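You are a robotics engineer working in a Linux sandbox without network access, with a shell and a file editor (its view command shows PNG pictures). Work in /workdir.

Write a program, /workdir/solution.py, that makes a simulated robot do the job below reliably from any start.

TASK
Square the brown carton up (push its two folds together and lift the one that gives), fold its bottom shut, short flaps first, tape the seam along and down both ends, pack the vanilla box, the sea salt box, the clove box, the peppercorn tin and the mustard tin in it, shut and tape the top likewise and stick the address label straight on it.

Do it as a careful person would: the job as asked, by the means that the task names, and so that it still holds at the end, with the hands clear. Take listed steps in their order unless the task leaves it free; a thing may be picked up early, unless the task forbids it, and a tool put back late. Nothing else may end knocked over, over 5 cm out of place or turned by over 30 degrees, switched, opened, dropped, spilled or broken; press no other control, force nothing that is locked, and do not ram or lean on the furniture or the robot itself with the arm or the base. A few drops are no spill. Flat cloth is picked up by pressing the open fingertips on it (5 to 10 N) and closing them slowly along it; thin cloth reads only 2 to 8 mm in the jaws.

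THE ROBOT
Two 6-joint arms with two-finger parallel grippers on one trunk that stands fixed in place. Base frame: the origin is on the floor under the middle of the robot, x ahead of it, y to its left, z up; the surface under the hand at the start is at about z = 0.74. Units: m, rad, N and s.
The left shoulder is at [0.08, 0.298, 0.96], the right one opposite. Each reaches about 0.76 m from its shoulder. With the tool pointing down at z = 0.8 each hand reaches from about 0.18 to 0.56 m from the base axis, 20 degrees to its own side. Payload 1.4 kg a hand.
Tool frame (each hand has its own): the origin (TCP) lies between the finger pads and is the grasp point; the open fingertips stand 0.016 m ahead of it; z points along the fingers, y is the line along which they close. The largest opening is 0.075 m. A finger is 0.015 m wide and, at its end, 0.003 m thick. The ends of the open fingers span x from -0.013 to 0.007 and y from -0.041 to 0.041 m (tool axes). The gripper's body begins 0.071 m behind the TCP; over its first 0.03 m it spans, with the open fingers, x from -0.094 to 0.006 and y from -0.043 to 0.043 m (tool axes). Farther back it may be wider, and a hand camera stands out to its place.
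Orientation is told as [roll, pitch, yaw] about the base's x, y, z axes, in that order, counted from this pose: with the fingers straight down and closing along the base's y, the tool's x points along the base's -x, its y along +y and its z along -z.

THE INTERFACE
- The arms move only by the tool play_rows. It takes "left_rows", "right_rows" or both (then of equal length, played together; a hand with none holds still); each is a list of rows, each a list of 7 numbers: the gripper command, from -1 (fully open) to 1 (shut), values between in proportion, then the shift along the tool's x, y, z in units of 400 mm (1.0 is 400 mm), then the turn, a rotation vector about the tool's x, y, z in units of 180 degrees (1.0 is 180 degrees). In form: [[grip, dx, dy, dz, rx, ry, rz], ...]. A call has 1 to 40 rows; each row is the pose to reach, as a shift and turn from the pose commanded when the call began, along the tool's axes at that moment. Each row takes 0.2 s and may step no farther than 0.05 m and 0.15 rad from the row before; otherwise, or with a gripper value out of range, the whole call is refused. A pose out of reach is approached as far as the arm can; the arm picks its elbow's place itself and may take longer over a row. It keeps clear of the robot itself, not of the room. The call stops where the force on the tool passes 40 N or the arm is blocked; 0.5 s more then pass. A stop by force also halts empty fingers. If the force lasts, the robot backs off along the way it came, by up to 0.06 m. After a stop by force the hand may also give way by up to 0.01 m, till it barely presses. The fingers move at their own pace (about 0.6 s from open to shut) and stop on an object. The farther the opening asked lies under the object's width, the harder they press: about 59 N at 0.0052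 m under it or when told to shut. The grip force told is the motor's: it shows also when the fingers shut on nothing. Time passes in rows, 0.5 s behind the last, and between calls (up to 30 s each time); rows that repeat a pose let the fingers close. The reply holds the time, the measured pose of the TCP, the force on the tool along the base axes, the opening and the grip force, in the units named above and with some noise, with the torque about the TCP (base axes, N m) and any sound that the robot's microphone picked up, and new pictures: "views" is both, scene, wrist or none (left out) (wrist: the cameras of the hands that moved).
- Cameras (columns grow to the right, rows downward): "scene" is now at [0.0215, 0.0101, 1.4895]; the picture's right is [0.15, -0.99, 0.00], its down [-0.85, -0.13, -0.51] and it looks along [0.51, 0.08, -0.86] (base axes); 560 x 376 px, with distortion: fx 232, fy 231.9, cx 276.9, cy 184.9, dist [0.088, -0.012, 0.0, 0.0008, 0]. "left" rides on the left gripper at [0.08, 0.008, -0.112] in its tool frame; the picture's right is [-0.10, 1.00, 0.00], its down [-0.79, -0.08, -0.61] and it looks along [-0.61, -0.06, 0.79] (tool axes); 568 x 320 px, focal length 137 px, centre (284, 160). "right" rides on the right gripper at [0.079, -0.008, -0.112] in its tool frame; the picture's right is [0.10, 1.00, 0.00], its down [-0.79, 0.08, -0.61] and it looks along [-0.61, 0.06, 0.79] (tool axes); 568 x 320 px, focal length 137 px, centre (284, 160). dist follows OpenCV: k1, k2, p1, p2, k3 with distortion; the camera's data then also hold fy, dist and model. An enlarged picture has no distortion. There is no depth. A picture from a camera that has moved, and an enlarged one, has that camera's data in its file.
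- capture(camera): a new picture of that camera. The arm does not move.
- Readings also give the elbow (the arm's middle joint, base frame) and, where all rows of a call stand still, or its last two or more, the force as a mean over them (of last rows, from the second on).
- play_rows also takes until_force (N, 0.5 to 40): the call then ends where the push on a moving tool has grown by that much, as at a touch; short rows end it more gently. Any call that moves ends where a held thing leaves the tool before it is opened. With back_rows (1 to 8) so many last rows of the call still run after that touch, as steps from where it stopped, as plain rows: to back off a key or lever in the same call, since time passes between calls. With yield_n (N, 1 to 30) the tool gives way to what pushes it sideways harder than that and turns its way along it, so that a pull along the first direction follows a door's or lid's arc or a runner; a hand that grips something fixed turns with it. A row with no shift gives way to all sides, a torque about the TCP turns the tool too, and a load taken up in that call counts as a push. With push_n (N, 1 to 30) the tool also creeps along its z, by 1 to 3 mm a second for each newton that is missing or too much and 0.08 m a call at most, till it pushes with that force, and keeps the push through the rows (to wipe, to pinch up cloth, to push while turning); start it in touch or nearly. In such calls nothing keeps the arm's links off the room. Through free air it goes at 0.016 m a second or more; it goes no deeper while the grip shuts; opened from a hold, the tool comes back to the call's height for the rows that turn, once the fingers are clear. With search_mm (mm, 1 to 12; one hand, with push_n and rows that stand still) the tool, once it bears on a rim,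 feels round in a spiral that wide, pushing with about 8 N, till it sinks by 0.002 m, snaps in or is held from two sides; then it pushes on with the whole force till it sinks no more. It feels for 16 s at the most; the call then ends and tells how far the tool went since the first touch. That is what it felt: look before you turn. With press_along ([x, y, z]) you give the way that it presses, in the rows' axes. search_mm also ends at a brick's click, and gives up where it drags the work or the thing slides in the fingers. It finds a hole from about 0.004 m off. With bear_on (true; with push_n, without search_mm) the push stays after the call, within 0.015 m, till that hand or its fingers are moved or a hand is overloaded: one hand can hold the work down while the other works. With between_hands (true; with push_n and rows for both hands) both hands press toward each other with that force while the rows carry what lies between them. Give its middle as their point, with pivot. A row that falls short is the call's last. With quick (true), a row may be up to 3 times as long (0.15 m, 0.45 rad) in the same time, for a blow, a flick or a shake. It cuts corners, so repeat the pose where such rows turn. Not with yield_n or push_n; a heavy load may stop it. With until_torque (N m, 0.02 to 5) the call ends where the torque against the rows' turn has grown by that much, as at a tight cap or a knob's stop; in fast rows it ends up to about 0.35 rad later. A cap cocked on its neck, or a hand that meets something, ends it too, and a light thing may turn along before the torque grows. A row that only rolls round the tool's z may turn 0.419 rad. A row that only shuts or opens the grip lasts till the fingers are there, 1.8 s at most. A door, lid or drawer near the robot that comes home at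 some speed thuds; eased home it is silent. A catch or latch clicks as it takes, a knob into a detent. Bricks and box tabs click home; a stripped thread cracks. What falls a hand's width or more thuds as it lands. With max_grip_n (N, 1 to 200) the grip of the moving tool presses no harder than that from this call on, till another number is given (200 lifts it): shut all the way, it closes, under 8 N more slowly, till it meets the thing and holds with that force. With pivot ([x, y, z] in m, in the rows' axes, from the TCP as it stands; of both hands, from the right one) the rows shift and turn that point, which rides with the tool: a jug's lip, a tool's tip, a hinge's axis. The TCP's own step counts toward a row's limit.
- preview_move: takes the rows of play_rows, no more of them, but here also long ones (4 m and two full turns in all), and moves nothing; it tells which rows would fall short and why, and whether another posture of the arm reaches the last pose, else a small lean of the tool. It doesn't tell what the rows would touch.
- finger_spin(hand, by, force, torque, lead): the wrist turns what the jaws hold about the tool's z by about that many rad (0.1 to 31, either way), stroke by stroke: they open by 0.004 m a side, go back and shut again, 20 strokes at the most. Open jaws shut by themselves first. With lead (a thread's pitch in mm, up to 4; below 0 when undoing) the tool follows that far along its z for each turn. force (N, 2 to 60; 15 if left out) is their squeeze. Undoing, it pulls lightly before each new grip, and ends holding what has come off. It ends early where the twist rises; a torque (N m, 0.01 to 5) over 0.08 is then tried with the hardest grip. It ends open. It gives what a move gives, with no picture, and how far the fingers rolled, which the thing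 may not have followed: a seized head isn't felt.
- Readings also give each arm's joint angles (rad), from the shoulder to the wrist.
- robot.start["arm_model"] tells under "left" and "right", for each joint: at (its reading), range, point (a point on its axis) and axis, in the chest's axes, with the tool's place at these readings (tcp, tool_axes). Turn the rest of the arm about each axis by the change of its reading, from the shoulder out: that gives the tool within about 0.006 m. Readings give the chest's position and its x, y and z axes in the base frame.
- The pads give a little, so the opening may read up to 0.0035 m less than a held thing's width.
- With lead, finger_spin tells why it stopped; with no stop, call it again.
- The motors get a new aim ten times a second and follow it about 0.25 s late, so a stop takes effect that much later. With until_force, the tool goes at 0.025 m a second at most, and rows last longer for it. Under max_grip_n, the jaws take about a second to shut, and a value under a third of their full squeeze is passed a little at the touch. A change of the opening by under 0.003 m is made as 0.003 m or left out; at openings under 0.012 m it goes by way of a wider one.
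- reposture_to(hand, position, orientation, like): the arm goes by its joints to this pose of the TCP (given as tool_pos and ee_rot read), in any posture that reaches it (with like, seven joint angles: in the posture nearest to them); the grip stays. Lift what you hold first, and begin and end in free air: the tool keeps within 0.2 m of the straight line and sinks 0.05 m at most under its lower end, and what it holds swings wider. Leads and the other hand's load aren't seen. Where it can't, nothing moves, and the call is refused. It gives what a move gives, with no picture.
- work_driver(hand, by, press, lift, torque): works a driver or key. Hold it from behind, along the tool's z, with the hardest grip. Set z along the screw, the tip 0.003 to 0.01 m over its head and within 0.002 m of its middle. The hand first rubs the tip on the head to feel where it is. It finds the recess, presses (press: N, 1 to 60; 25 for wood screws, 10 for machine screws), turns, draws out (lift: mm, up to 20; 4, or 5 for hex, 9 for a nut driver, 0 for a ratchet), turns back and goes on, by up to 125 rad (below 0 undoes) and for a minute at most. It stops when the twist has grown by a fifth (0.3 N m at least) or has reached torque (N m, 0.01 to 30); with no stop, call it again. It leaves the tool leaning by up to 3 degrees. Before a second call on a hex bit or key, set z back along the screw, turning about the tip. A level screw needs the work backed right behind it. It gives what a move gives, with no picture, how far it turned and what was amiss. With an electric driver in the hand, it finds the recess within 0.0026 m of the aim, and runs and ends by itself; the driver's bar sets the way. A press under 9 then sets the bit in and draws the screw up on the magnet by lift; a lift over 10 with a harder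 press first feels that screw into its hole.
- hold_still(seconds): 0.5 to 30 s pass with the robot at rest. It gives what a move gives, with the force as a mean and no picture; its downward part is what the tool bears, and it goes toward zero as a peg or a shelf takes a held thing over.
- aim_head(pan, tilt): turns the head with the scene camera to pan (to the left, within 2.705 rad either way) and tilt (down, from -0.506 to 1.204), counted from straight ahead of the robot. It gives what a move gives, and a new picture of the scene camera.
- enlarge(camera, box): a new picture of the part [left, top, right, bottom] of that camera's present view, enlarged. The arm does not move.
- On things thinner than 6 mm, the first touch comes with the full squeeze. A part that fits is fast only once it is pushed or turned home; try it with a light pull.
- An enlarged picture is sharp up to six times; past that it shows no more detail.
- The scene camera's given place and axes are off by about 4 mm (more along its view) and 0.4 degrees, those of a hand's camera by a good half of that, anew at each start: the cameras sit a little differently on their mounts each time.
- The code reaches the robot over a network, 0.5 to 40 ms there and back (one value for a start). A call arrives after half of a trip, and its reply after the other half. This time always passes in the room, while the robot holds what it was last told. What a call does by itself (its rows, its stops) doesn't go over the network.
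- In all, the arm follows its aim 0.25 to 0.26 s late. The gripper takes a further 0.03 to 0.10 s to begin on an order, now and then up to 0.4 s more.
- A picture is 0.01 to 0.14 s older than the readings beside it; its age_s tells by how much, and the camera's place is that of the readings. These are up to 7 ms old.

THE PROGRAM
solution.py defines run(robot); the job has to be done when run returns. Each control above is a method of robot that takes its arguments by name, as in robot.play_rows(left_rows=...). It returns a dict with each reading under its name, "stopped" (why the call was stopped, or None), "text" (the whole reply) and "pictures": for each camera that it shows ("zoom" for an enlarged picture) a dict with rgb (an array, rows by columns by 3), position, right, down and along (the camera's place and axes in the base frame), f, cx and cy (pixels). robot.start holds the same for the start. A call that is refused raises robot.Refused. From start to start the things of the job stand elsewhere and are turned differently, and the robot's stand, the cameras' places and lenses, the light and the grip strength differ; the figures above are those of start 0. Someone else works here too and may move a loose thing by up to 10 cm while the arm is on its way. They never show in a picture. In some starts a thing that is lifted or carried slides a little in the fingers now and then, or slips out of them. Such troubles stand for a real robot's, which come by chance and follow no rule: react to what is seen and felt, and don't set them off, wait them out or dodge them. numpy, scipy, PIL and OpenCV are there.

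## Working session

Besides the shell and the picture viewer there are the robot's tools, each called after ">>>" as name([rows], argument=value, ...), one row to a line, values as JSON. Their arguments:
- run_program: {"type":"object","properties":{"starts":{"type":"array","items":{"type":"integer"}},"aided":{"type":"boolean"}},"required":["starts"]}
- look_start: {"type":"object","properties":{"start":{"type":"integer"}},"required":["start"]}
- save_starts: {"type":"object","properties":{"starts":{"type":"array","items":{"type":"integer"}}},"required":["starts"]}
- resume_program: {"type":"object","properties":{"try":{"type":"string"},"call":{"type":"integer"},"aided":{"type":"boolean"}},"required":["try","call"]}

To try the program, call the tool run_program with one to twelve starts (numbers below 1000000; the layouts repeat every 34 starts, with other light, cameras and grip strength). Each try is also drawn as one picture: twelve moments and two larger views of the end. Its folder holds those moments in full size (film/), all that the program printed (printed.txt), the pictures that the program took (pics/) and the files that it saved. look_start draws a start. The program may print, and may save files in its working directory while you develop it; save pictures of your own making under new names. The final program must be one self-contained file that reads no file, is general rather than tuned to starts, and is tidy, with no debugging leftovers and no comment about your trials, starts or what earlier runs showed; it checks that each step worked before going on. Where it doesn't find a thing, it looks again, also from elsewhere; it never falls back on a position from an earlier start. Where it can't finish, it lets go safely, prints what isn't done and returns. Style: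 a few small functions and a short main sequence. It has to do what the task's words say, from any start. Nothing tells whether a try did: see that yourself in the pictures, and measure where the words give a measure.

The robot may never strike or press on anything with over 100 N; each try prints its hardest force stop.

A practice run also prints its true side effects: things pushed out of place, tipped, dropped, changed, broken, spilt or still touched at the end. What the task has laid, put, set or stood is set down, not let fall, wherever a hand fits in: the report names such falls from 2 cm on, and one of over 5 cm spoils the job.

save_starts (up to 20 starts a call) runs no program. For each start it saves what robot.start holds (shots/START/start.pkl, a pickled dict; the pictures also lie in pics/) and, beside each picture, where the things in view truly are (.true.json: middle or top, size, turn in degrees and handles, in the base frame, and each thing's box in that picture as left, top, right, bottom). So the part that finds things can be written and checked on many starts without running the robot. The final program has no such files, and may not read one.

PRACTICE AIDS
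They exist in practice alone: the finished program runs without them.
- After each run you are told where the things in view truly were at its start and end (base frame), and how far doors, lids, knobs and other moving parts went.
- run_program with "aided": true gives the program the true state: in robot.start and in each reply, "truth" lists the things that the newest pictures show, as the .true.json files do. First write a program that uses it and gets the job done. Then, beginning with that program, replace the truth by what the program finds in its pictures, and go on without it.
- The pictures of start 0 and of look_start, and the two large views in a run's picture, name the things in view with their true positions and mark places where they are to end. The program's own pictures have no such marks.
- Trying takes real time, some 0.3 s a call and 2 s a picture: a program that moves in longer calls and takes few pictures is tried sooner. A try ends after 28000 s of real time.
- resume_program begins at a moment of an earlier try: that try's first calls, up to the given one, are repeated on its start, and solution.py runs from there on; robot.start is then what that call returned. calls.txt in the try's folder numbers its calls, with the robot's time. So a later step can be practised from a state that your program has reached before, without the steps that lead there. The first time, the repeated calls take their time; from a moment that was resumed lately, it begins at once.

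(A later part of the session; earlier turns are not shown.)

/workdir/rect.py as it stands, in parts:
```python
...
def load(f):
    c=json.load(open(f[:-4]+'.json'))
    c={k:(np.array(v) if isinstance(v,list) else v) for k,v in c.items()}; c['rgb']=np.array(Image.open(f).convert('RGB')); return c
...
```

>>> run_program(starts=[35,36,37,39,41,44,48,52,53,60,61,66], aided=true)

```text
start 35: the program ran to its end; ended at 84 s after 46 calls; force stops 0; side effects: none; picture: runs/050_start35/film.png
truly, at the start (base frame, m): brown carton middle [0.28, 0.075, 0.742], turned -79.0 degrees; vanilla box middle [0.496, 0.252, 0.753], turned 93.0 degrees; brown carton inside top [0.236, 0.066, 0.818], turned -79.0 degrees; sea salt box middle [0.577, 0.37, 0.76], turned -152.0 degrees; clove box middle [0.532, 0.118, 0.758], turned -177.0 degrees; peppercorn tin middle [0.241, 0.431, 0.76], turned 174.0 degrees; mustard tin middle [0.354, 0.27, 0.76], turned 170.0 degrees; address label middle [0.55, -0.254, 0.815], turned -85.0 degrees; brown carton back wall middle [0.308, -0.072, 0.751], turned to 178.0 degrees (shut 90.0, open 0.0); brown carton back bottom flap middle [0.221, -0.089, 0.751], turned to 0.0 degrees (shut 90.0, open 0.0); brown carton left wall middle [0.274, 0.104, 0.748], turned to 2.0 degrees (shut 90.0, open 0.0); brown carton front bottom flap middle [0.193, 0.058, 0.742], turned to 0.0 degrees (shut 90.0, open 0.0); brown carton left bottom flap middle [0.191, 0.089, 0.748], turned to 0.0 degrees (shut 90.0, open 0.0); brown carton back top flap middle [0.395, -0.056, 0.751], turned to 0.0 degrees (shut 90.0, open 0.0); brown carton front top flap middle [0.367, 0.091, 0.742], turned to 0.0 degrees (shut 90.0, open 0.0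); brown carton left top flap middle [0.358, 0.12, 0.748], turned to 0.0 degrees (shut 90.0, open 0.0)
truly, at the end (base frame, m): brown carton middle [0.297, 0.091, 0.742], turned -89.0 degrees; vanilla box middle [0.496, 0.252, 0.753], turned 93.0 degrees; brown carton inside top [0.252, 0.09, 0.818], turned -89.0 degrees; sea salt box middle [0.577, 0.37, 0.76], turned -152.0 degrees; clove box middle [0.532, 0.118, 0.758], turned -177.0 degrees; peppercorn tin middle [0.241, 0.431, 0.76], turned 174.0 degrees; mustard tin middle [0.354, 0.27, 0.76], turned 170.0 degrees; address label middle [0.55, -0.254, 0.815], turned -85.0 degrees; red tape gun middle [0.416, -0.429, 0.769], turned -9.0 degrees
truly, parts that move: brown carton back wall turns from 90 (shut) to 0 (open) degrees: 178 at the start, 178 to 178 on the way, 178 at the end; brown carton back bottom flap turns from 90 (shut) to 0 (open) degrees: 0 at the start, 0 to 0 on the way, 0 at the end; brown carton left wall turns from 90 (shut) to 0 (open) degrees: 2 at the start, 2 to 2 on the way, 2 at the end; brown carton front bottom flap turns from 90 (shut) to 0 (open) degrees: 0 at the start, 0 to 0.1 on the way, 0.1 at the end; brown carton left bottom flap turns from 90 (shut) to 0 (open) degrees: 0 at the start, 0 to 0 on the way, 0 at the end; brown carton back top flap turns from 90 (shut) to 0 (open) degrees: 0 at the start, 0 to 0 on the way, 0 at the end; brown carton front top flap turns from 90 (shut) to 0 (open) degrees: 0 at the start, 0 to 0.1 on the way, 0.1 at the end; brown carton left top flap turns from 90 (shut) to 0 (open) degrees: 0 at the start, 0 to 0 on the way, 0 at the end
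want -11 hands -9 got -10 [ 4. 12.] [ 4. 15.] None

start 36: the program ran to its end; ended at 88 s after 47 calls; force stops 0; side effects: none; picture: runs/050_start36/film.png
truly, at the start (base frame, m): brown carton middle [0.46, 0.045, 0.742], turned -85.0 degrees; vanilla box middle [0.485, 0.243, 0.753], turned -90.0 degrees; brown carton inside top [0.415, 0.041, 0.818], turned -85.0 degrees; sea salt box middle [0.586, 0.288, 0.76], turned -109.0 degrees; clove box middle [0.622, 0.393, 0.758], turned 25.0 degrees; peppercorn tin middle [0.607, 0.178, 0.76], turned 97.0 degrees; mustard tin middle [0.4, 0.292, 0.76], turned 102.0 degrees; address label middle [0.683, -0.312, 0.815], turned -75.0 degrees; brown carton back bottom flap middle [0.383, -0.112, 0.751], turned to 0.0 degrees (shut 90.0, open 0.0); brown carton front bottom flap middle [0.371, 0.038, 0.742], turned to 0.0 degrees (shut 90.0, open 0.0); brown carton back wall middle [0.472, -0.105, 0.751], turned to 178.0 degrees (shut 90.0, open 0.0); brown carton left bottom flap middle [0.373, 0.068, 0.748], turned to 0.0 degrees (shut 90.0, open 0.0); brown carton left wall middle [0.457, 0.075, 0.748], turned to 2.0 degrees (shut 90.0, open 0.0); brown carton back top flap middle [0.56, -0.098, 0.751], turned to 0.0 degrees (shut 90.0, open 0.0); brown carton front top flap middle [0.548, 0.052, 0.742], turned to 0.0 degrees (shut 90.0, open 0.0); brown carton left top flap middle [0.542, 0.081, 0.748], turned to 0.0 degrees (shut 90.0, open 0.0)
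truly, at the end (base frame, m): brown carton middle [0.463, 0.066, 0.742], turned -88.0 degrees; vanilla box middle [0.485, 0.243, 0.753], turned -90.0 degrees; brown carton inside top [0.418, 0.065, 0.818], turned -88.0 degrees; sea salt box middle [0.586, 0.288, 0.76], turned -109.0 degrees; clove box middle [0.622, 0.393, 0.758], turned 25.0 degrees; peppercorn tin middle [0.61, 0.18, 0.76], turned 95.0 degrees; mustard tin middle [0.4, 0.292, 0.76], turned 102.0 degrees; address label middle [0.683, -0.312, 0.815], turned -75.0 degrees
truly, parts that move: brown carton back bottom flap turns from 90 (shut) to 0 (open) degrees: 0 at the start, 0 to 0 on the way, 0 at the end; brown carton front bottom flap turns from 90 (shut) to 0 (open) degrees: 0 at the start, 0 to 0.1 on the way, 0.1 at the end; brown carton back wall turns from 90 (shut) to 0 (open) degrees: 178 at the start, 178 to 178 on the way, 178 at the end; brown carton left bottom flap turns from 90 (shut) to 0 (open) degrees: 0 at the start, 0 to 0 on the way, 0 at the end; brown carton left wall turns from 90 (shut) to 0 (open) degrees: 2 at the start, 2 to 2 on the way, 2 at the end; brown carton back top flap turns from 90 (shut) to 0 (open) degrees: 0 at the start, 0 to 0 on the way, 0 at the end; brown carton front top flap turns from 90 (shut) to 0 (open) degrees: 0 at the start, 0 to 0 on the way, 0 at the end; brown carton left top flap turns from 90 (shut) to 0 (open) degrees: 0 at the start, 0 to 0 on the way, 0 at the end
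want -5 hands -3 got -3 [ 1. 25.] [-1. 21.] None

start 37: the program ran to its end; ended at 85 s after 47 calls; force stops 0; side effects: none; picture: runs/050_start37/film.png
truly, at the start (base frame, m): brown carton middle [0.368, -0.005, 0.742], turned -76.0 degrees; vanilla box middle [0.581, 0.26, 0.753], turned 52.0 degrees; brown carton inside top [0.324, -0.015, 0.818], turned -76.0 degrees; sea salt box middle [0.327, 0.29, 0.76], turned 107.0 degrees; clove box middle [0.423, 0.207, 0.758], turned 8.0 degrees; peppercorn tin middle [0.309, 0.194, 0.76], turned -67.0 degrees; mustard tin middle [0.425, 0.351, 0.76], turned 87.0 degrees; address label middle [0.462, -0.317, 0.815], turned -74.0 degrees; brown carton left bottom flap middle [0.278, 0.005, 0.748], turned to 0.0 degrees (shut 90.0, open 0.0); brown carton front bottom flap middle [0.281, -0.026, 0.742], turned to 0.0 degrees (shut 90.0, open 0.0); brown carton left wall middle [0.361, 0.025, 0.748], turned to 2.0 degrees (shut 90.0, open 0.0); brown carton back bottom flap middle [0.317, -0.171, 0.751], turned to 0.0 degrees (shut 90.0, open 0.0); brown carton back wall middle [0.403, -0.15, 0.751], turned to 178.0 degrees (shut 90.0, open 0.0); brown carton left top flap middle [0.443, 0.045, 0.748], turned to 0.0 degrees (shut 90.0, open 0.0); brown carton front top flap middle [0.454, 0.016, 0.742], turned to 0.0 degrees (shut 90.0, open 0.0); brown carton back top flap middle [0.489, -0.13, 0.751], turned to 0.0 degrees (shut 90.0, open 0.0)
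truly, at the end (base frame, m): brown carton middle [0.382, 0.017, 0.742], turned -86.0 degrees; vanilla box middle [0.581, 0.26, 0.753], turned 52.0 degrees; brown carton inside top [0.338, 0.013, 0.818], turned -86.0 degrees; sea salt box middle [0.327, 0.29, 0.76], turned 107.0 degrees; clove box middle [0.423, 0.207, 0.758], turned 8.0 degrees; peppercorn tin middle [0.309, 0.194, 0.76], turned -67.0 degrees; mustard tin middle [0.425, 0.351, 0.76], turned 87.0 degrees; address label middle [0.462, -0.317, 0.815], turned -74.0 degrees; red tape gun middle [0.465, -0.475, 0.769], turned 15.0 degrees; label feeder middle [0.487, -0.31, 0.777], turned -74.0 degrees
truly, parts that move: brown carton left bottom flap turns from 90 (shut) to 0 (open) degrees: 0 at the start, 0 to 0 on the way, 0 at the end; brown carton front bottom flap turns from 90 (shut) to 0 (open) degrees: 0 at the start, 0 to 0.1 on the way, 0.1 at the end; brown carton left wall turns from 90 (shut) to 0 (open) degrees: 2 at the start, 2 to 2 on the way, 2 at the end; brown carton back bottom flap turns from 90 (shut) to 0 (open) degrees: 0 at the start, 0 to 0 on the way, 0 at the end; brown carton back wall turns from 90 (shut) to 0 (open) degrees: 178 at the start, 178 to 178 on the way, 178 at the end; brown carton left top flap turns from 90 (shut) to 0 (open) degrees: 0 at the start, 0 to 0 on the way, 0 at the end; brown carton front top flap turns from 90 (shut) to 0 (open) degrees: 0 at the start, 0 to 0.1 on the way, 0.1 at the end; brown carton back top flap turns from 90 (shut) to 0 (open) degrees: 0 at the start, 0 to 0 on the way, 0 at the end
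want -14 hands -10 got -10 [ 5. 20.] [ 2. 18.] None

start 39: the program ran to its end; ended at 86 s after 45 calls; force stops 0; side effects: none; picture: runs/050_start39/film.png
truly, at the start (base frame, m): vanilla box middle [0.386, 0.277, 0.753], turned -67.0 degrees; brown carton inside top [0.448, -0.033, 0.818], turned -3.0 degrees; sea salt box middle [0.676, 0.411, 0.76], turned -3.0 degrees; clove box middle [0.503, 0.323, 0.758], turned 123.0 degrees; peppercorn tin middle [0.646, 0.317, 0.76], turned -72.0 degrees; mustard tin middle [0.517, 0.437, 0.76], turned -42.0 degrees; address label middle [0.516, -0.251, 0.815], turned -86.0 degrees; red tape gun middle [0.49, -0.435, 0.769], turned 15.0 degrees; label feeder middle [0.542, -0.249, 0.777], turned -86.0 degrees; brown carton left bottom flap middle [0.415, -0.071, 0.748], turned to 0.0 degrees (shut 90.0, open 0.0); brown carton front bottom flap middle [0.445, -0.077, 0.742], turned to 0.0 degrees (shut 90.0, open 0.0)
truly, at the end (base frame, m): brown carton middle [0.474, 0.047, 0.742], turned -9.0 degrees; vanilla box middle [0.386, 0.277, 0.753], turned -67.0 degrees; brown carton inside top [0.467, 0.002, 0.818], turned -9.0 degrees; sea salt box middle [0.676, 0.411, 0.76], turned -3.0 degrees; clove box middle [0.503, 0.323, 0.758], turned 123.0 degrees; peppercorn tin middle [0.646, 0.317, 0.76], turned -72.0 degrees; mustard tin middle [0.517, 0.437, 0.76], turned -42.0 degrees; address label middle [0.516, -0.251, 0.815], turned -86.0 degrees; red tape gun middle [0.49, -0.435, 0.769], turned 15.0 degrees
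truly, parts that move: brown carton left bottom flap turns from 90 (shut) to 0 (open) degrees: 0 at the start, 0 to 0 on the way, 0 at the end; brown carton front bottom flap turns from 90 (shut) to 0 (open) degrees: 0 at the start, 0 to 0 on the way, 0 at the end; brown carton left top flap turns from 90 (shut) to 0 (open) degrees: 0 at the start, 0 to 0.4 on the way, 0.4 at the end; brown carton front top flap turns from 90 (shut) to 0 (open) degrees: 0 at the start, 0 to 0 on the way, -0 at the end; brown carton left wall turns from 90 (shut) to 0 (open) degrees: 2 at the start, 2 to 2 on the way, 2 at the end; brown carton back top flap turns from 90 (shut) to 0 (open) degrees: 0 at the start, -0.2 to 0 on the way, -0.2 at the end; brown carton back wall turns from 90 (shut) to 0 (open) degrees: 178 at the start, 178 to 178 on the way, 178 at the end; brown carton back bottom flap turns from 90 (shut) to 0 (open) degrees: 0 at the start, 0 to 0 on the way, 0 at the end
want -30 hands -15 got -6 [10. 28.] [23. 27.] None

start 41: the program ran to its end; ended at 83 s after 45 calls; force stops 0; side effects: none; picture: runs/050_start41/film.png
truly, at the start (base frame, m): brown carton middle [0.393, -0.087, 0.742], turned -17.0 degrees; vanilla box middle [0.556, 0.184, 0.753], turned 14.0 degrees; brown carton inside top [0.38, -0.13, 0.818], turned -17.0 degrees; sea salt box middle [0.439, 0.26, 0.76], turned 97.0 degrees; clove box middle [0.376, 0.369, 0.758], turned 5.0 degrees; peppercorn tin middle [0.255, 0.151, 0.76], turned -137.0 degrees; mustard tin middle [0.288, 0.351, 0.76], turned -136.0 degrees; address label middle [0.587, -0.356, 0.815], turned -103.0 degrees; brown carton left bottom flap middle [0.339, -0.159, 0.748], turned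 to 0.0 degrees (shut 90.0, open 0.0); brown carton left wall middle [0.364, -0.078, 0.748], turned to 2.0 degrees (shut 90.0, open 0.0); brown carton front bottom flap middle [0.367, -0.172, 0.742], turned to 0.0 degrees (shut 90.0, open 0.0); brown carton left top flap middle [0.388, 0.003, 0.748], turned to 0.0 degrees (shut 90.0, open 0.0); brown carton front top flap middle [0.418, -0.002, 0.742], turned to 0.0 degrees (shut 90.0, open 0.0); brown carton back bottom flap middle [0.51, -0.215, 0.751], turned to 0.0 degrees (shut 90.0, open 0.0); brown carton back wall middle [0.536, -0.13, 0.751], turned to 178.0 degrees (shut 90.0, open 0.0); brown carton back top flap middle [0.562, -0.045, 0.751], turned to 0.0 degrees (shut 90.0, open 0.0)
truly, at the end (base frame, m): brown carton middle [0.41, -0.036, 0.742], turned -37.0 degrees; vanilla box middle [0.556, 0.184, 0.753], turned 14.0 degrees; brown carton inside top [0.383, -0.072, 0.819], turned -37.0 degrees; sea salt box middle [0.439, 0.26, 0.76], turned 97.0 degrees; clove box middle [0.376, 0.369, 0.758], turned 5.0 degrees; peppercorn tin middle [0.255, 0.151, 0.76], turned -137.0 degrees; mustard tin middle [0.288, 0.351, 0.76], turned -136.0 degrees; address label middle [0.587, -0.356, 0.815], turned -103.0 degrees; red tape gun middle [0.487, -0.529, 0.769], turned 6.0 degrees
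truly, parts that move: brown carton left bottom flap turns from 90 (shut) to 0 (open) degrees: 0 at the start, 0 to 0 on the way, 0 at the end; brown carton left wall turns from 90 (shut) to 0 (open) degrees: 2 at the start, 2 to 2 on the way, 2 at the end; brown carton front bottom flap turns from 90 (shut) to 0 (open) degrees: 0 at the start, 0 to 0 on the way, 0 at the end; brown carton left top flap turns from 90 (shut) to 0 (open) degrees: 0 at the start, 0 to 0.4 on the way, 0.4 at the end; brown carton front top flap turns from 90 (shut) to 0 (open) degrees: 0 at the start, 0 to 0 on the way, 0 at the end; brown carton back bottom flap turns from 90 (shut) to 0 (open) degrees: 0 at the start, 0 to 0.6 on the way, 0.5 at the end; brown carton back wall turns from 90 (shut) to 0 (open) degrees: 178 at the start, 178 to 178 on the way, 178 at the end; brown carton back top flap turns from 90 (shut) to 0 (open) degrees: 0 at the start, 0 to 0 on the way, 0 at the end
want -30 hands -21 got -20 [ 6. 38.] [ 5. 28.] None

start 44: the program ran to its end; ended at 87 s after 46 calls; force stops 0; side effects: none; picture: runs/050_start44/film.png
truly, at the start (base frame, m): vanilla box middle [0.218, 0.292, 0.753], turned -88.0 degrees; brown carton inside top [0.395, 0.127, 0.818], turned -96.0 degrees; sea salt box middle [0.538, 0.361, 0.76], turned -83.0 degrees; clove box middle [0.442, 0.386, 0.758], turned 74.0 degrees; peppercorn tin middle [0.301, 0.286, 0.76], turned -102.0 degrees; mustard tin middle [0.357, 0.48, 0.76], turned -48.0 degrees; address label middle [0.4, -0.203, 0.815], turned -97.0 degrees; red tape gun middle [0.452, -0.383, 0.769], turned -6.0 degrees; label feeder middle [0.426, -0.206, 0.777], turned -97.0 degrees; brown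 carton left bottom flap middle [0.357, 0.161, 0.748], turned to 0.0 degrees (shut 90.0, open 0.0); brown carton left wall middle [0.442, 0.152, 0.748], turned to 2.0 degrees (shut 90.0, open 0.0); brown carton front bottom flap middle [0.351, 0.131, 0.742], turned to 0.0 degrees (shut 90.0, open 0.0); brown carton right bottom flap middle [0.337, -0.048, 0.744], turned to -0.0 degrees (shut 90.0, open 0.0); brown carton left top flap middle [0.527, 0.144, 0.748], turned to 0.0 degrees (shut 90.0, open 0.0); brown carton back bottom flap middle [0.336, -0.018, 0.751], turned to 0.0 degrees (shut 90.0, open 0.0); brown carton back wall middle [0.424, -0.027, 0.751], turned to 178.0 degrees (shut 90.0, open 0.0)
truly, at the end (base frame, m): brown carton middle [0.429, 0.143, 0.742], turned -89.0 degrees; vanilla box middle [0.218, 0.292, 0.753], turned -88.0 degrees; brown carton inside top [0.385, 0.142, 0.818], turned -89.0 degrees; sea salt box middle [0.538, 0.361, 0.76], turned -83.0 degrees; clove box middle [0.442, 0.386, 0.758], turned 74.0 degrees; peppercorn tin middle [0.301, 0.286, 0.76], turned -102.0 degrees; mustard tin middle [0.357, 0.48, 0.76], turned -48.0 degrees; address label middle [0.4, -0.203, 0.815], turned -97.0 degrees; red tape gun middle [0.452, -0.383, 0.769], turned -6.0 degrees; label feeder middle [0.426, -0.206, 0.777], turned -97.0 degrees
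truly, parts that move: brown carton left bottom flap turns from 90 (shut) to 0 (open) degrees: 0 at the start, 0 to 0 on the way, 0 at the end; brown carton left wall turns from 90 (shut) to 0 (open) degrees: 2 at the start, 2 to 2 on the way, 2 at the end; brown carton front bottom flap turns from 90 (shut) to 0 (open) degrees: 0 at the start, 0 to 0.1 on the way, 0.1 at the end; brown carton right bottom flap turns from 90 (shut) to 0 (open) degrees: -0 at the start, -0 to -0 on the way, -0 at the end; brown carton left top flap turns from 90 (shut) to 0 (open) degrees: 0 at the start, 0 to 0 on the way, 0 at the end; brown carton back bottom flap turns from 90 (shut) to 0 (open) degrees: 0 at the start, 0 to 0 on the way, 0 at the end; brown carton back wall turns from 90 (shut) to 0 (open) degrees: 178 at the start, 178 to 178 on the way, 178 at the end; brown carton front top flap turns from 90 (shut) to 0 (open) degrees: 0 at the start, 0 to 0 on the way, 0 at the end
want 6 hands 6 got 7 [-1. 17.] [-1. 20.] None

start 48: the program ran to its end; ended at 87 s after 45 calls; force stops 0; side effects: none; picture: runs/050_start48/film.png
truly, at the start (base frame, m): vanilla box middle [0.56, 0.338, 0.753], turned -176.0 degrees; brown carton inside top [0.469, -0.086, 0.818], turned -112.0 degrees; sea salt box middle [0.665, 0.082, 0.76], turned -106.0 degrees; clove box middle [0.439, 0.135, 0.758], turned 160.0 degrees; peppercorn tin middle [0.697, 0.177, 0.76], turned -156.0 degrees; mustard tin middle [0.541, 0.097, 0.76], turned 50.0 degrees; address label middle [0.6, -0.414, 0.815], turned -77.0 degrees; brown carton back bottom flap middle [0.372, -0.208, 0.751], turned to 0.0 degrees (shut 90.0, open 0.0); brown carton front bottom flap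 middle [0.428, -0.069, 0.742], turned to 0.0 degrees (shut 90.0, open 0.0); brown carton left bottom flap middle [0.443, -0.043, 0.748], turned to 0.0 degrees (shut 90.0, open 0.0); brown carton right bottom flap middle [0.364, -0.238, 0.744], turned to -0.0 degrees (shut 90.0, open 0.0); brown carton back wall middle [0.454, -0.242, 0.751], turned to 178.0 degrees (shut 90.0, open 0.0); brown carton left wall middle [0.522, -0.075, 0.748], turned to 2.0 degrees (shut 90.0, open 0.0); brown carton back top flap middle [0.537, -0.275, 0.751], turned to 0.0 degrees (shut 90.0, open 0.0); brown carton left top flap middle [0.6, -0.107, 0.748], turned to 0.0 degrees (shut 90.0, open 0.0)
truly, at the end (base frame, m): brown carton middle [0.494, -0.085, 0.742], turned -102.0 degrees; vanilla box middle [0.56, 0.338, 0.753], turned -176.0 degrees; brown carton inside top [0.451, -0.075, 0.818], turned -102.0 degrees; sea salt box middle [0.665, 0.082, 0.76], turned -106.0 degrees; clove box middle [0.439, 0.135, 0.758], turned 160.0 degrees; peppercorn tin middle [0.697, 0.177, 0.76], turned -156.0 degrees; mustard tin middle [0.541, 0.097, 0.76], turned 50.0 degrees; address label middle [0.6, -0.414, 0.815], turned -77.0 degrees; brown carton back bottom flap middle [0.375, -0.212, 0.751], turned to 0.0 degrees (shut 90.0, open 0.0)
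truly, parts that move: brown carton back bottom flap turns from 90 (shut) to 0 (open) degrees: 0 at the start, 0 to 0 on the way, 0 at the end; brown carton front bottom flap turns from 90 (shut) to 0 (open) degrees: 0 at the start, 0 to 0.1 on the way, 0.1 at the end; brown carton left bottom flap turns from 90 (shut) to 0 (open) degrees: 0 at the start, 0 to 0.3 on the way, 0.3 at the end; brown carton right bottom flap turns from 90 (shut) to 0 (open) degrees: -0 at the start, -0 to -0 on the way, -0 at the end; brown carton back wall turns from 90 (shut) to 0 (open) degrees: 178 at the start, 178 to 178 on the way, 178 at the end; brown carton left wall turns from 90 (shut) to 0 (open) degrees: 2 at the start, 2 to 2 on the way, 2 at the end; brown carton back top flap turns from 90 (shut) to 0 (open) degrees: 0 at the start, -1.4 to 0 on the way, -1 at the end; brown carton left top flap turns from 90 (shut) to 0 (open) degrees: 0 at the start, 0 to 0 on the way, 0 at the end
want 22 hands 10 got 10 [-3.  6.] [-3. 15.] None

start 52: the program ran to its end; ended at 84 s after 46 calls; force stops 0; side effects: none; picture: runs/050_start52/film.png
truly, at the start (base frame, m): vanilla box middle [0.41, 0.347, 0.753], turned -39.0 degrees; brown carton inside top [0.382, 0.138, 0.818], turned -132.0 degrees; sea salt box middle [0.405, 0.534, 0.76], turned 172.0 degrees; clove box middle [0.387, 0.449, 0.758], turned 69.0 degrees; peppercorn tin middle [0.275, 0.456, 0.76], turned 98.0 degrees; mustard tin middle [0.536, 0.431, 0.76], turned 40.0 degrees; address label middle [0.45, -0.212, 0.815], turned -88.0 degrees; red tape gun middle [0.456, -0.376, 0.769], turned -11.0 degrees; label feeder middle [0.476, -0.211, 0.777], turned -88.0 degrees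; brown carton left bottom flap middle [0.372, 0.187, 0.748], turned to 0.0 degrees (shut 90.0, open 0.0); brown carton front bottom flap middle [0.349, 0.167, 0.742], turned to 0.0 degrees (shut 90.0, open 0.0); brown carton right top flap middle [0.358, -0.083, 0.744], turned to -0.0 degrees (shut 90.0, open 0.0); brown carton back top flap middle [0.381, -0.063, 0.751], turned to 0.0 degrees (shut 90.0, open 0.0); brown carton left wall middle [0.435, 0.131, 0.748], turned to 2.0 degrees (shut 90.0, open 0.0); brown carton right wall middle [0.295, -0.026, 0.744], turned to 2.0 degrees (shut 90.0, open 0.0); brown carton back wall middle [0.315, -0.004, 0.751], turned to 178.0 degrees (shut 90.0, open 0.0)
truly, at the end (base frame, m): vanilla box middle [0.41, 0.347, 0.753], turned -39.0 degrees; brown carton inside top [0.346, 0.161, 0.818], turned -107.0 degrees; sea salt box middle [0.405, 0.534, 0.76], turned 172.0 degrees; clove box middle [0.387, 0.449, 0.758], turned 69.0 degrees; peppercorn tin middle [0.275, 0.456, 0.76], turned 98.0 degrees; mustard tin middle [0.536, 0.431, 0.76], turned 40.0 degrees; address label middle [0.45, -0.212, 0.815], turned -88.0 degrees; red tape gun middle [0.456, -0.376, 0.769], turned -11.0 degrees; brown carton left bottom flap middle [0.317, 0.202, 0.748], turned to 0.3 degrees (shut 90.0, open 0.0); brown carton front bottom flap middle [0.304, 0.174, 0.742], turned to 0.0 degrees (shut 90.0, open 0.0)
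truly, parts that move: brown carton left bottom flap turns from 90 (shut) to 0 (open) degrees: 0 at the start, 0 to 0.3 on the way, 0.3 at the end; brown carton front bottom flap turns from 90 (shut) to 0 (open) degrees: 0 at the start, 0 to 0 on the way, 0 at the end; brown carton right top flap turns from 90 (shut) to 0 (open) degrees: -0 at the start, -0 to -0 on the way, 0 at the end; brown carton back top flap turns from 90 (shut) to 0 (open) degrees: 0 at the start, 0 to 0.4 on the way, 0.4 at the end; brown carton left wall turns from 90 (shut) to 0 (open) degrees: 2 at the start, 2 to 2 on the way, 2 at the end; brown carton right wall turns from 90 (shut) to 0 (open) degrees: 2 at the start, 2 to 2 on the way, 2 at the end; brown carton back wall turns from 90 (shut) to 0 (open) degrees: 178 at the start, 178 to 178 on the way, 178 at the end; brown carton back bottom flap turns from 90 (shut) to 0 (open) degrees: 0 at the start, 0 to 0 on the way, 0 at the end
want 30 hands 28 got 25 [ 3. 25.] [ 2. 24.] None

start 53: the program ran to its end; ended at 85 s after 45 calls; force stops 0; side effects: none; picture: runs/050_start53/film.png
truly, at the start (base frame, m): vanilla box middle [0.329, 0.383, 0.753], turned 1.0 degrees; brown carton inside top [0.359, 0.127, 0.818], turned -116.0 degrees; sea salt box middle [0.498, 0.452, 0.76], turned 133.0 degrees; clove box middle [0.579, 0.183, 0.758], turned -32.0 degrees; peppercorn tin middle [0.378, 0.483, 0.76], turned 178.0 degrees; mustard tin middle [0.459, 0.316, 0.76], turned -108.0 degrees; address label middle [0.475, -0.269, 0.815], turned -84.0 degrees; brown carton back bottom flap middle [0.254, 0.012, 0.751], turned to 0.0 degrees (shut 90.0, open 0.0); brown carton right bottom flap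 middle [0.244, -0.017, 0.744], turned to -0.0 degrees (shut 90.0, open 0.0); brown carton back wall middle [0.333, -0.028, 0.751], turned to 178.0 degrees (shut 90.0, open 0.0); brown carton front bottom flap middle [0.32, 0.146, 0.742], turned to 0.0 degrees (shut 90.0, open 0.0); brown carton back top flap middle [0.413, -0.067, 0.751], turned to 0.0 degrees (shut 90.0, open 0.0); brown carton left bottom flap middle [0.336, 0.171, 0.748], turned to 0.0 degrees (shut 90.0, open 0.0); brown carton left wall middle [0.413, 0.134, 0.748], turned to 2.0 degrees (shut 90.0, open 0.0); brown carton left top flap middle [0.489, 0.097, 0.748], turned to 0.0 degrees (shut 90.0, open 0.0); label feeder middle [0.501, -0.266, 0.777], turned -84.0 degrees
truly, at the end (base frame, m): brown carton middle [0.374, 0.141, 0.742], turned -95.0 degrees; vanilla box middle [0.329, 0.383, 0.753], turned 1.0 degrees; brown carton inside top [0.33, 0.145, 0.818], turned -95.0 degrees; sea salt box middle [0.498, 0.452, 0.76], turned 133.0 degrees; clove box middle [0.579, 0.183, 0.758], turned -32.0 degrees; peppercorn tin middle [0.378, 0.483, 0.76], turned 178.0 degrees; mustard tin middle [0.459, 0.316, 0.76], turned -108.0 degrees; address label middle [0.475, -0.269, 0.815], turned -84.0 degrees; red tape gun middle [0.46, -0.416, 0.769], turned -8.0 degrees
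truly, parts that move: brown carton back bottom flap turns from 90 (shut) to 0 (open) degrees: 0 at the start, 0 to 0 on the way, 0 at the end; brown carton right bottom flap turns from 90 (shut) to 0 (open) degrees: -0 at the start, -0 to -0 on the way, -0 at the end; brown carton back wall turns from 90 (shut) to 0 (open) degrees: 178 at the start, 178 to 178 on the way, 178 at the end; brown carton front bottom flap turns from 90 (shut) to 0 (open) degrees: 0 at the start, 0 to 0 on the way, 0 at the end; brown carton back top flap turns from 90 (shut) to 0 (open) degrees: 0 at the start, 0 to 0 on the way, 0 at the end; brown carton left bottom flap turns from 90 (shut) to 0 (open) degrees: 0 at the start, 0 to 0 on the way, 0 at the end; brown carton left wall turns from 90 (shut) to 0 (open) degrees: 2 at the start, 2 to 2 on the way, 2 at the end; brown carton left top flap turns from 90 (shut) to 0 (open) degrees: 0 at the start, 0 to 0 on the way, 0 at the end
want 26 hands 22 got 21 [-3. 27.] [ 2. 26.] None

start 60: the program ran to its end; ended at 86 s after 45 calls; force stops 0; side effects: none; picture: runs/050_start60/film.png
truly, at the start (base frame, m): brown carton middle [0.421, -0.022, 0.742], turned -85.0 degrees; vanilla box middle [0.484, 0.158, 0.753], turned 152.0 degrees; brown carton inside top [0.376, -0.026, 0.818], turned -85.0 degrees; sea salt box middle [0.66, 0.173, 0.76], turned -110.0 degrees; clove box middle [0.588, 0.087, 0.758], turned 96.0 degrees; peppercorn tin middle [0.452, 0.322, 0.76], turned -171.0 degrees; mustard tin middle [0.635, 0.316, 0.76], turned 163.0 degrees; address label middle [0.588, -0.35, 0.815], turned -94.0 degrees; red tape gun middle [0.461, -0.501, 0.769], turned 0.0 degrees; brown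 carton back bottom flap middle [0.345, -0.179, 0.751], turned to 0.0 degrees (shut 90.0, open 0.0); brown carton back wall middle [0.433, -0.172, 0.751], turned to 178.0 degrees (shut 90.0, open 0.0); label feeder middle [0.614, -0.352, 0.777], turned -94.0 degrees; brown carton back top flap middle [0.522, -0.164, 0.751], turned to 0.0 degrees (shut 90.0, open 0.0)
truly, at the end (base frame, m): brown carton middle [0.433, 0.001, 0.742], turned -90.0 degrees; vanilla box middle [0.484, 0.158, 0.753], turned 152.0 degrees; brown carton inside top [0.389, 0.001, 0.818], turned -90.0 degrees; sea salt box middle [0.66, 0.173, 0.76], turned -110.0 degrees; clove box middle [0.588, 0.087, 0.758], turned 96.0 degrees; peppercorn tin middle [0.452, 0.322, 0.76], turned -171.0 degrees; mustard tin middle [0.635, 0.316, 0.76], turned 163.0 degrees; address label middle [0.588, -0.35, 0.815], turned -94.0 degrees; red tape gun middle [0.461, -0.501, 0.769], turned 0.0 degrees
truly, parts that move: brown carton back bottom flap turns from 90 (shut) to 0 (open) degrees: 0 at the start, 0 to 0 on the way, 0 at the end; brown carton back wall turns from 90 (shut) to 0 (open) degrees: 178 at the start, 178 to 178 on the way, 178 at the end; brown carton back top flap turns from 90 (shut) to 0 (open) degrees: 0 at the start, 0 to 0 on the way, 0 at the end; brown carton left bottom flap turns from 90 (shut) to 0 (open) degrees: 0 at the start, 0 to 0 on the way, 0 at the end; brown carton left wall turns from 90 (shut) to 0 (open) degrees: 2 at the start, 2 to 2 on the way, 2 at the end; brown carton front bottom flap turns from 90 (shut) to 0 (open) degrees: 0 at the start, 0 to 0.1 on the way, 0.1 at the end; brown carton left top flap turns from 90 (shut) to 0 (open) degrees: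 0 at the start, 0 to 0 on the way, 0 at the end; brown carton front top flap turns from 90 (shut) to 0 (open) degrees: 0 at the start, 0 to 0 on the way, 0 at the end
want -5 hands -1 got -5 [ 6. 21.] [ 7. 23.] None

start 61: the program ran to its end; ended at 90 s after 46 calls; force stops 0; side effects: none; picture: runs/050_start61/film.png
truly, at the start (base frame, m): brown carton middle [0.318, -0.104, 0.742], turned -92.0 degrees; vanilla box middle [0.571, 0.16, 0.753], turned -95.0 degrees; brown carton inside top [0.273, -0.103, 0.818], turned -92.0 degrees; sea salt box middle [0.25, 0.303, 0.76], turned 147.0 degrees; clove box middle [0.52, -0.112, 0.758], turned 155.0 degrees; peppercorn tin middle [0.496, 0.212, 0.76], turned 78.0 degrees; mustard tin middle [0.381, 0.202, 0.76], turned -4.0 degrees; address label middle [0.5, -0.425, 0.815], turned -90.0 degrees; brown carton left wall middle [0.319, -0.074, 0.748], turned to 2.0 degrees (shut 90.0, open 0.0); brown carton left bottom flap middle [0.234, -0.072, 0.748], turned to 0.0 degrees (shut 90.0, open 0.0); brown carton front bottom flap middle [0.229, -0.102, 0.742], turned to 0.0 degrees (shut 90.0, open 0.0); brown carton back wall middle [0.314, -0.254, 0.751], turned to 178.0 degrees (shut 90.0, open 0.0); brown carton left top flap middle [0.404, -0.077, 0.748], turned to 0.0 degrees (shut 90.0, open 0.0); brown carton front top flap middle [0.407, -0.107, 0.742], turned to 0.0 degrees (shut 90.0, open 0.0); brown carton back bottom flap middle [0.225, -0.251, 0.751], turned to 0.0 degrees (shut 90.0, open 0.0); brown carton back top flap middle [0.402, -0.257, 0.751], turned to 0.0 degrees (shut 90.0, open 0.0)
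truly, at the end (base frame, m): brown carton middle [0.318, -0.088, 0.742], turned -91.0 degrees; vanilla box middle [0.571, 0.16, 0.753], turned -95.0 degrees; brown carton inside top [0.274, -0.087, 0.818], turned -91.0 degrees; sea salt box middle [0.25, 0.303, 0.76], turned 147.0 degrees; clove box middle [0.52, -0.112, 0.758], turned 155.0 degrees; peppercorn tin middle [0.496, 0.212, 0.76], turned 78.0 degrees; mustard tin middle [0.381, 0.202, 0.76], turned -4.0 degrees; address label middle [0.5, -0.425, 0.815], turned -90.0 degrees; red tape gun middle [0.394, -0.548, 0.769], turned 5.0 degrees; brown carton back bottom flap middle [0.228, -0.237, 0.751], turned to 0.0 degrees (shut 90.0, open 0.0); brown carton back wall middle [0.317, -0.238, 0.751], turned to 178.0 degrees (shut 90.0, open 0.0); label feeder middle [0.526, -0.425, 0.777], turned -90.0 degrees; brown carton back top flap middle [0.406, -0.238, 0.751], turned to 0.0 degrees (shut 90.0, open 0.0)
truly, parts that move: brown carton left wall turns from 90 (shut) to 0 (open) degrees: 2 at the start, 2 to 2 on the way, 2 at the end; brown carton left bottom flap turns from 90 (shut) to 0 (open) degrees: 0 at the start, 0 to 0 on the way, 0 at the end; brown carton front bottom flap turns from 90 (shut) to 0 (open) degrees: 0 at the start, 0 to 0.1 on the way, 0.1 at the end; brown carton back wall turns from 90 (shut) to 0 (open) degrees: 178 at the start, 178 to 178 on the way, 178 at the end; brown carton left top flap turns from 90 (shut) to 0 (open) degrees: 0 at the start, 0 to 0 on the way, 0 at the end; brown carton front top flap turns from 90 (shut) to 0 (open) degrees: 0 at the start, 0 to 0.1 on the way, 0.1 at the end; brown carton back bottom flap turns from 90 (shut) to 0 (open)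 degrees: 0 at the start, 0 to 0 on the way, 0 at the end; brown carton back top flap turns from 90 (shut) to 0 (open) degrees: 0 at the start, 0 to 0 on the way, 0 at the end
REACH 27 ["right hand out of reach, approached as far as the arm can: row 12 (row 12: the arm would meet the robot's body; short by 0.005 m and 0.035 rad)"]
want 2 hands 1 got 1 [ 3. 17.] [ 2. 17.] None

start 66: the program ran to its end; ended at 85 s after 47 calls; force stops 0; side effects: none; picture: runs/050_start66/film.png
truly, at the start (base frame, m): vanilla box middle [0.299, 0.181, 0.753], turned 43.0 degrees; brown carton inside top [0.407, 0.017, 0.818], turned -122.0 degrees; sea salt box middle [0.663, 0.341, 0.76], turned -9.0 degrees; clove box middle [0.331, 0.412, 0.758], turned -44.0 degrees; peppercorn tin middle [0.32, 0.31, 0.76], turned -4.0 degrees; mustard tin middle [0.497, 0.391, 0.76], turned -67.0 degrees; address label middle [0.663, -0.29, 0.815], turned -90.0 degrees; brown carton back bottom flap middle [0.29, -0.086, 0.751], turned to 0.0 degrees (shut 90.0, open 0.0); brown carton right bottom flap middle [0.277, -0.114, 0.744], turned to -0.0 degrees (shut 90.0, open 0.0); brown carton front bottom flap middle [0.37, 0.041, 0.742], turned to 0.0 degrees (shut 90.0, open 0.0); brown carton left bottom flap middle [0.389, 0.064, 0.748], turned to 0.0 degrees (shut 90.0, open 0.0); brown carton back wall middle [0.365, -0.133, 0.751], turned to 178.0 degrees (shut 90.0, open 0.0); brown carton left wall middle [0.461, 0.019, 0.748], turned to 2.0 degrees (shut 90.0, open 0.0); brown carton back top flap middle [0.441, -0.181, 0.751], turned to 0.0 degrees (shut 90.0, open 0.0); brown carton left top flap middle [0.533, -0.026, 0.748], turned to 0.0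 degrees (shut 90.0, open 0.0)
truly, at the end (base frame, m): brown carton middle [0.422, 0.033, 0.742], turned -99.0 degrees; vanilla box middle [0.299, 0.181, 0.753], turned 43.0 degrees; brown carton inside top [0.378, 0.04, 0.819], turned -99.0 degrees; sea salt box middle [0.663, 0.341, 0.76], turned -9.0 degrees; clove box middle [0.331, 0.412, 0.758], turned -44.0 degrees; peppercorn tin middle [0.32, 0.31, 0.76], turned -4.0 degrees; mustard tin middle [0.497, 0.391, 0.76], turned -67.0 degrees; address label middle [0.663, -0.29, 0.815], turned -90.0 degrees
truly, parts that move: brown carton back bottom flap turns from 90 (shut) to 0 (open) degrees: 0 at the start, 0 to 0 on the way, 0 at the end; brown carton right bottom flap turns from 90 (shut) to 0 (open) degrees: -0 at the start, -0 to -0 on the way, -0 at the end; brown carton front bottom flap turns from 90 (shut) to 0 (open) degrees: 0 at the start, -0.1 to 0 on the way, -0.1 at the end; brown carton left bottom flap turns from 90 (shut) to 0 (open) degrees: 0 at the start, 0 to 0.4 on the way, 0.4 at the end; brown carton back wall turns from 90 (shut) to 0 (open) degrees: 178 at the start, 178 to 178 on the way, 178 at the end; brown carton left wall turns from 90 (shut) to 0 (open) degrees: 2 at the start, 2 to 2 on the way, 2 at the end; brown carton back top flap turns from 90 (shut) to 0 (open) degrees: 0 at the start, 0 to 0 on the way, 0 at the end; brown carton left top flap turns from 90 (shut) to 0 (open) degrees: 0 at the start, 0 to 0 on the way, 0 at the end
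want 30 hands 26 got 23 [-4. 26.] [ 5. 29.] None
```

```bash
cd /workdir; for d in runs/050*; do echo $d $(date -r $d/solution.py +%T) $(date -r $d/data.pkl +%T) $(date -r $d/replies.txt +%T); done; cat > t2.py <<'EOF'
from vis0 import *
import glob
ims=[]
for d in sorted(glob.glob('runs/050*'))[::2]:
    st,log=pickle.load(open(d+'/data.pkl','rb')); ims.append(np.hstack([cv2.resize(list(l[1]['pictures'].values())[0]['rgb'],(480,322)) for l in log[:3]]))
Image.fromarray(np.vstack(ims[:5])).save('pics/a.png')
EOF
python t2.py
```

```text
runs/050_start35 05:02:57 05:05:11 05:05:11
runs/050_start36 05:02:06 05:04:30 05:04:30
runs/050_start37 05:01:14 05:03:34 05:03:34
runs/050_start39 05:02:06 05:04:29 05:04:29
runs/050_start41 05:02:06 05:04:27 05:04:27
runs/050_start44 05:02:58 05:05:13 05:05:13
runs/050_start48 05:01:14 05:03:39 05:03:39
runs/050_start52 05:02:05 05:04:28 05:04:28
runs/050_start53 05:02:57 05:05:10 05:05:10
runs/050_start60 05:02:56 05:05:09 05:05:09
runs/050_start61 05:01:14 05:03:43 05:03:43
runs/050_start66 05:01:14 05:03:40 05:03:40
```

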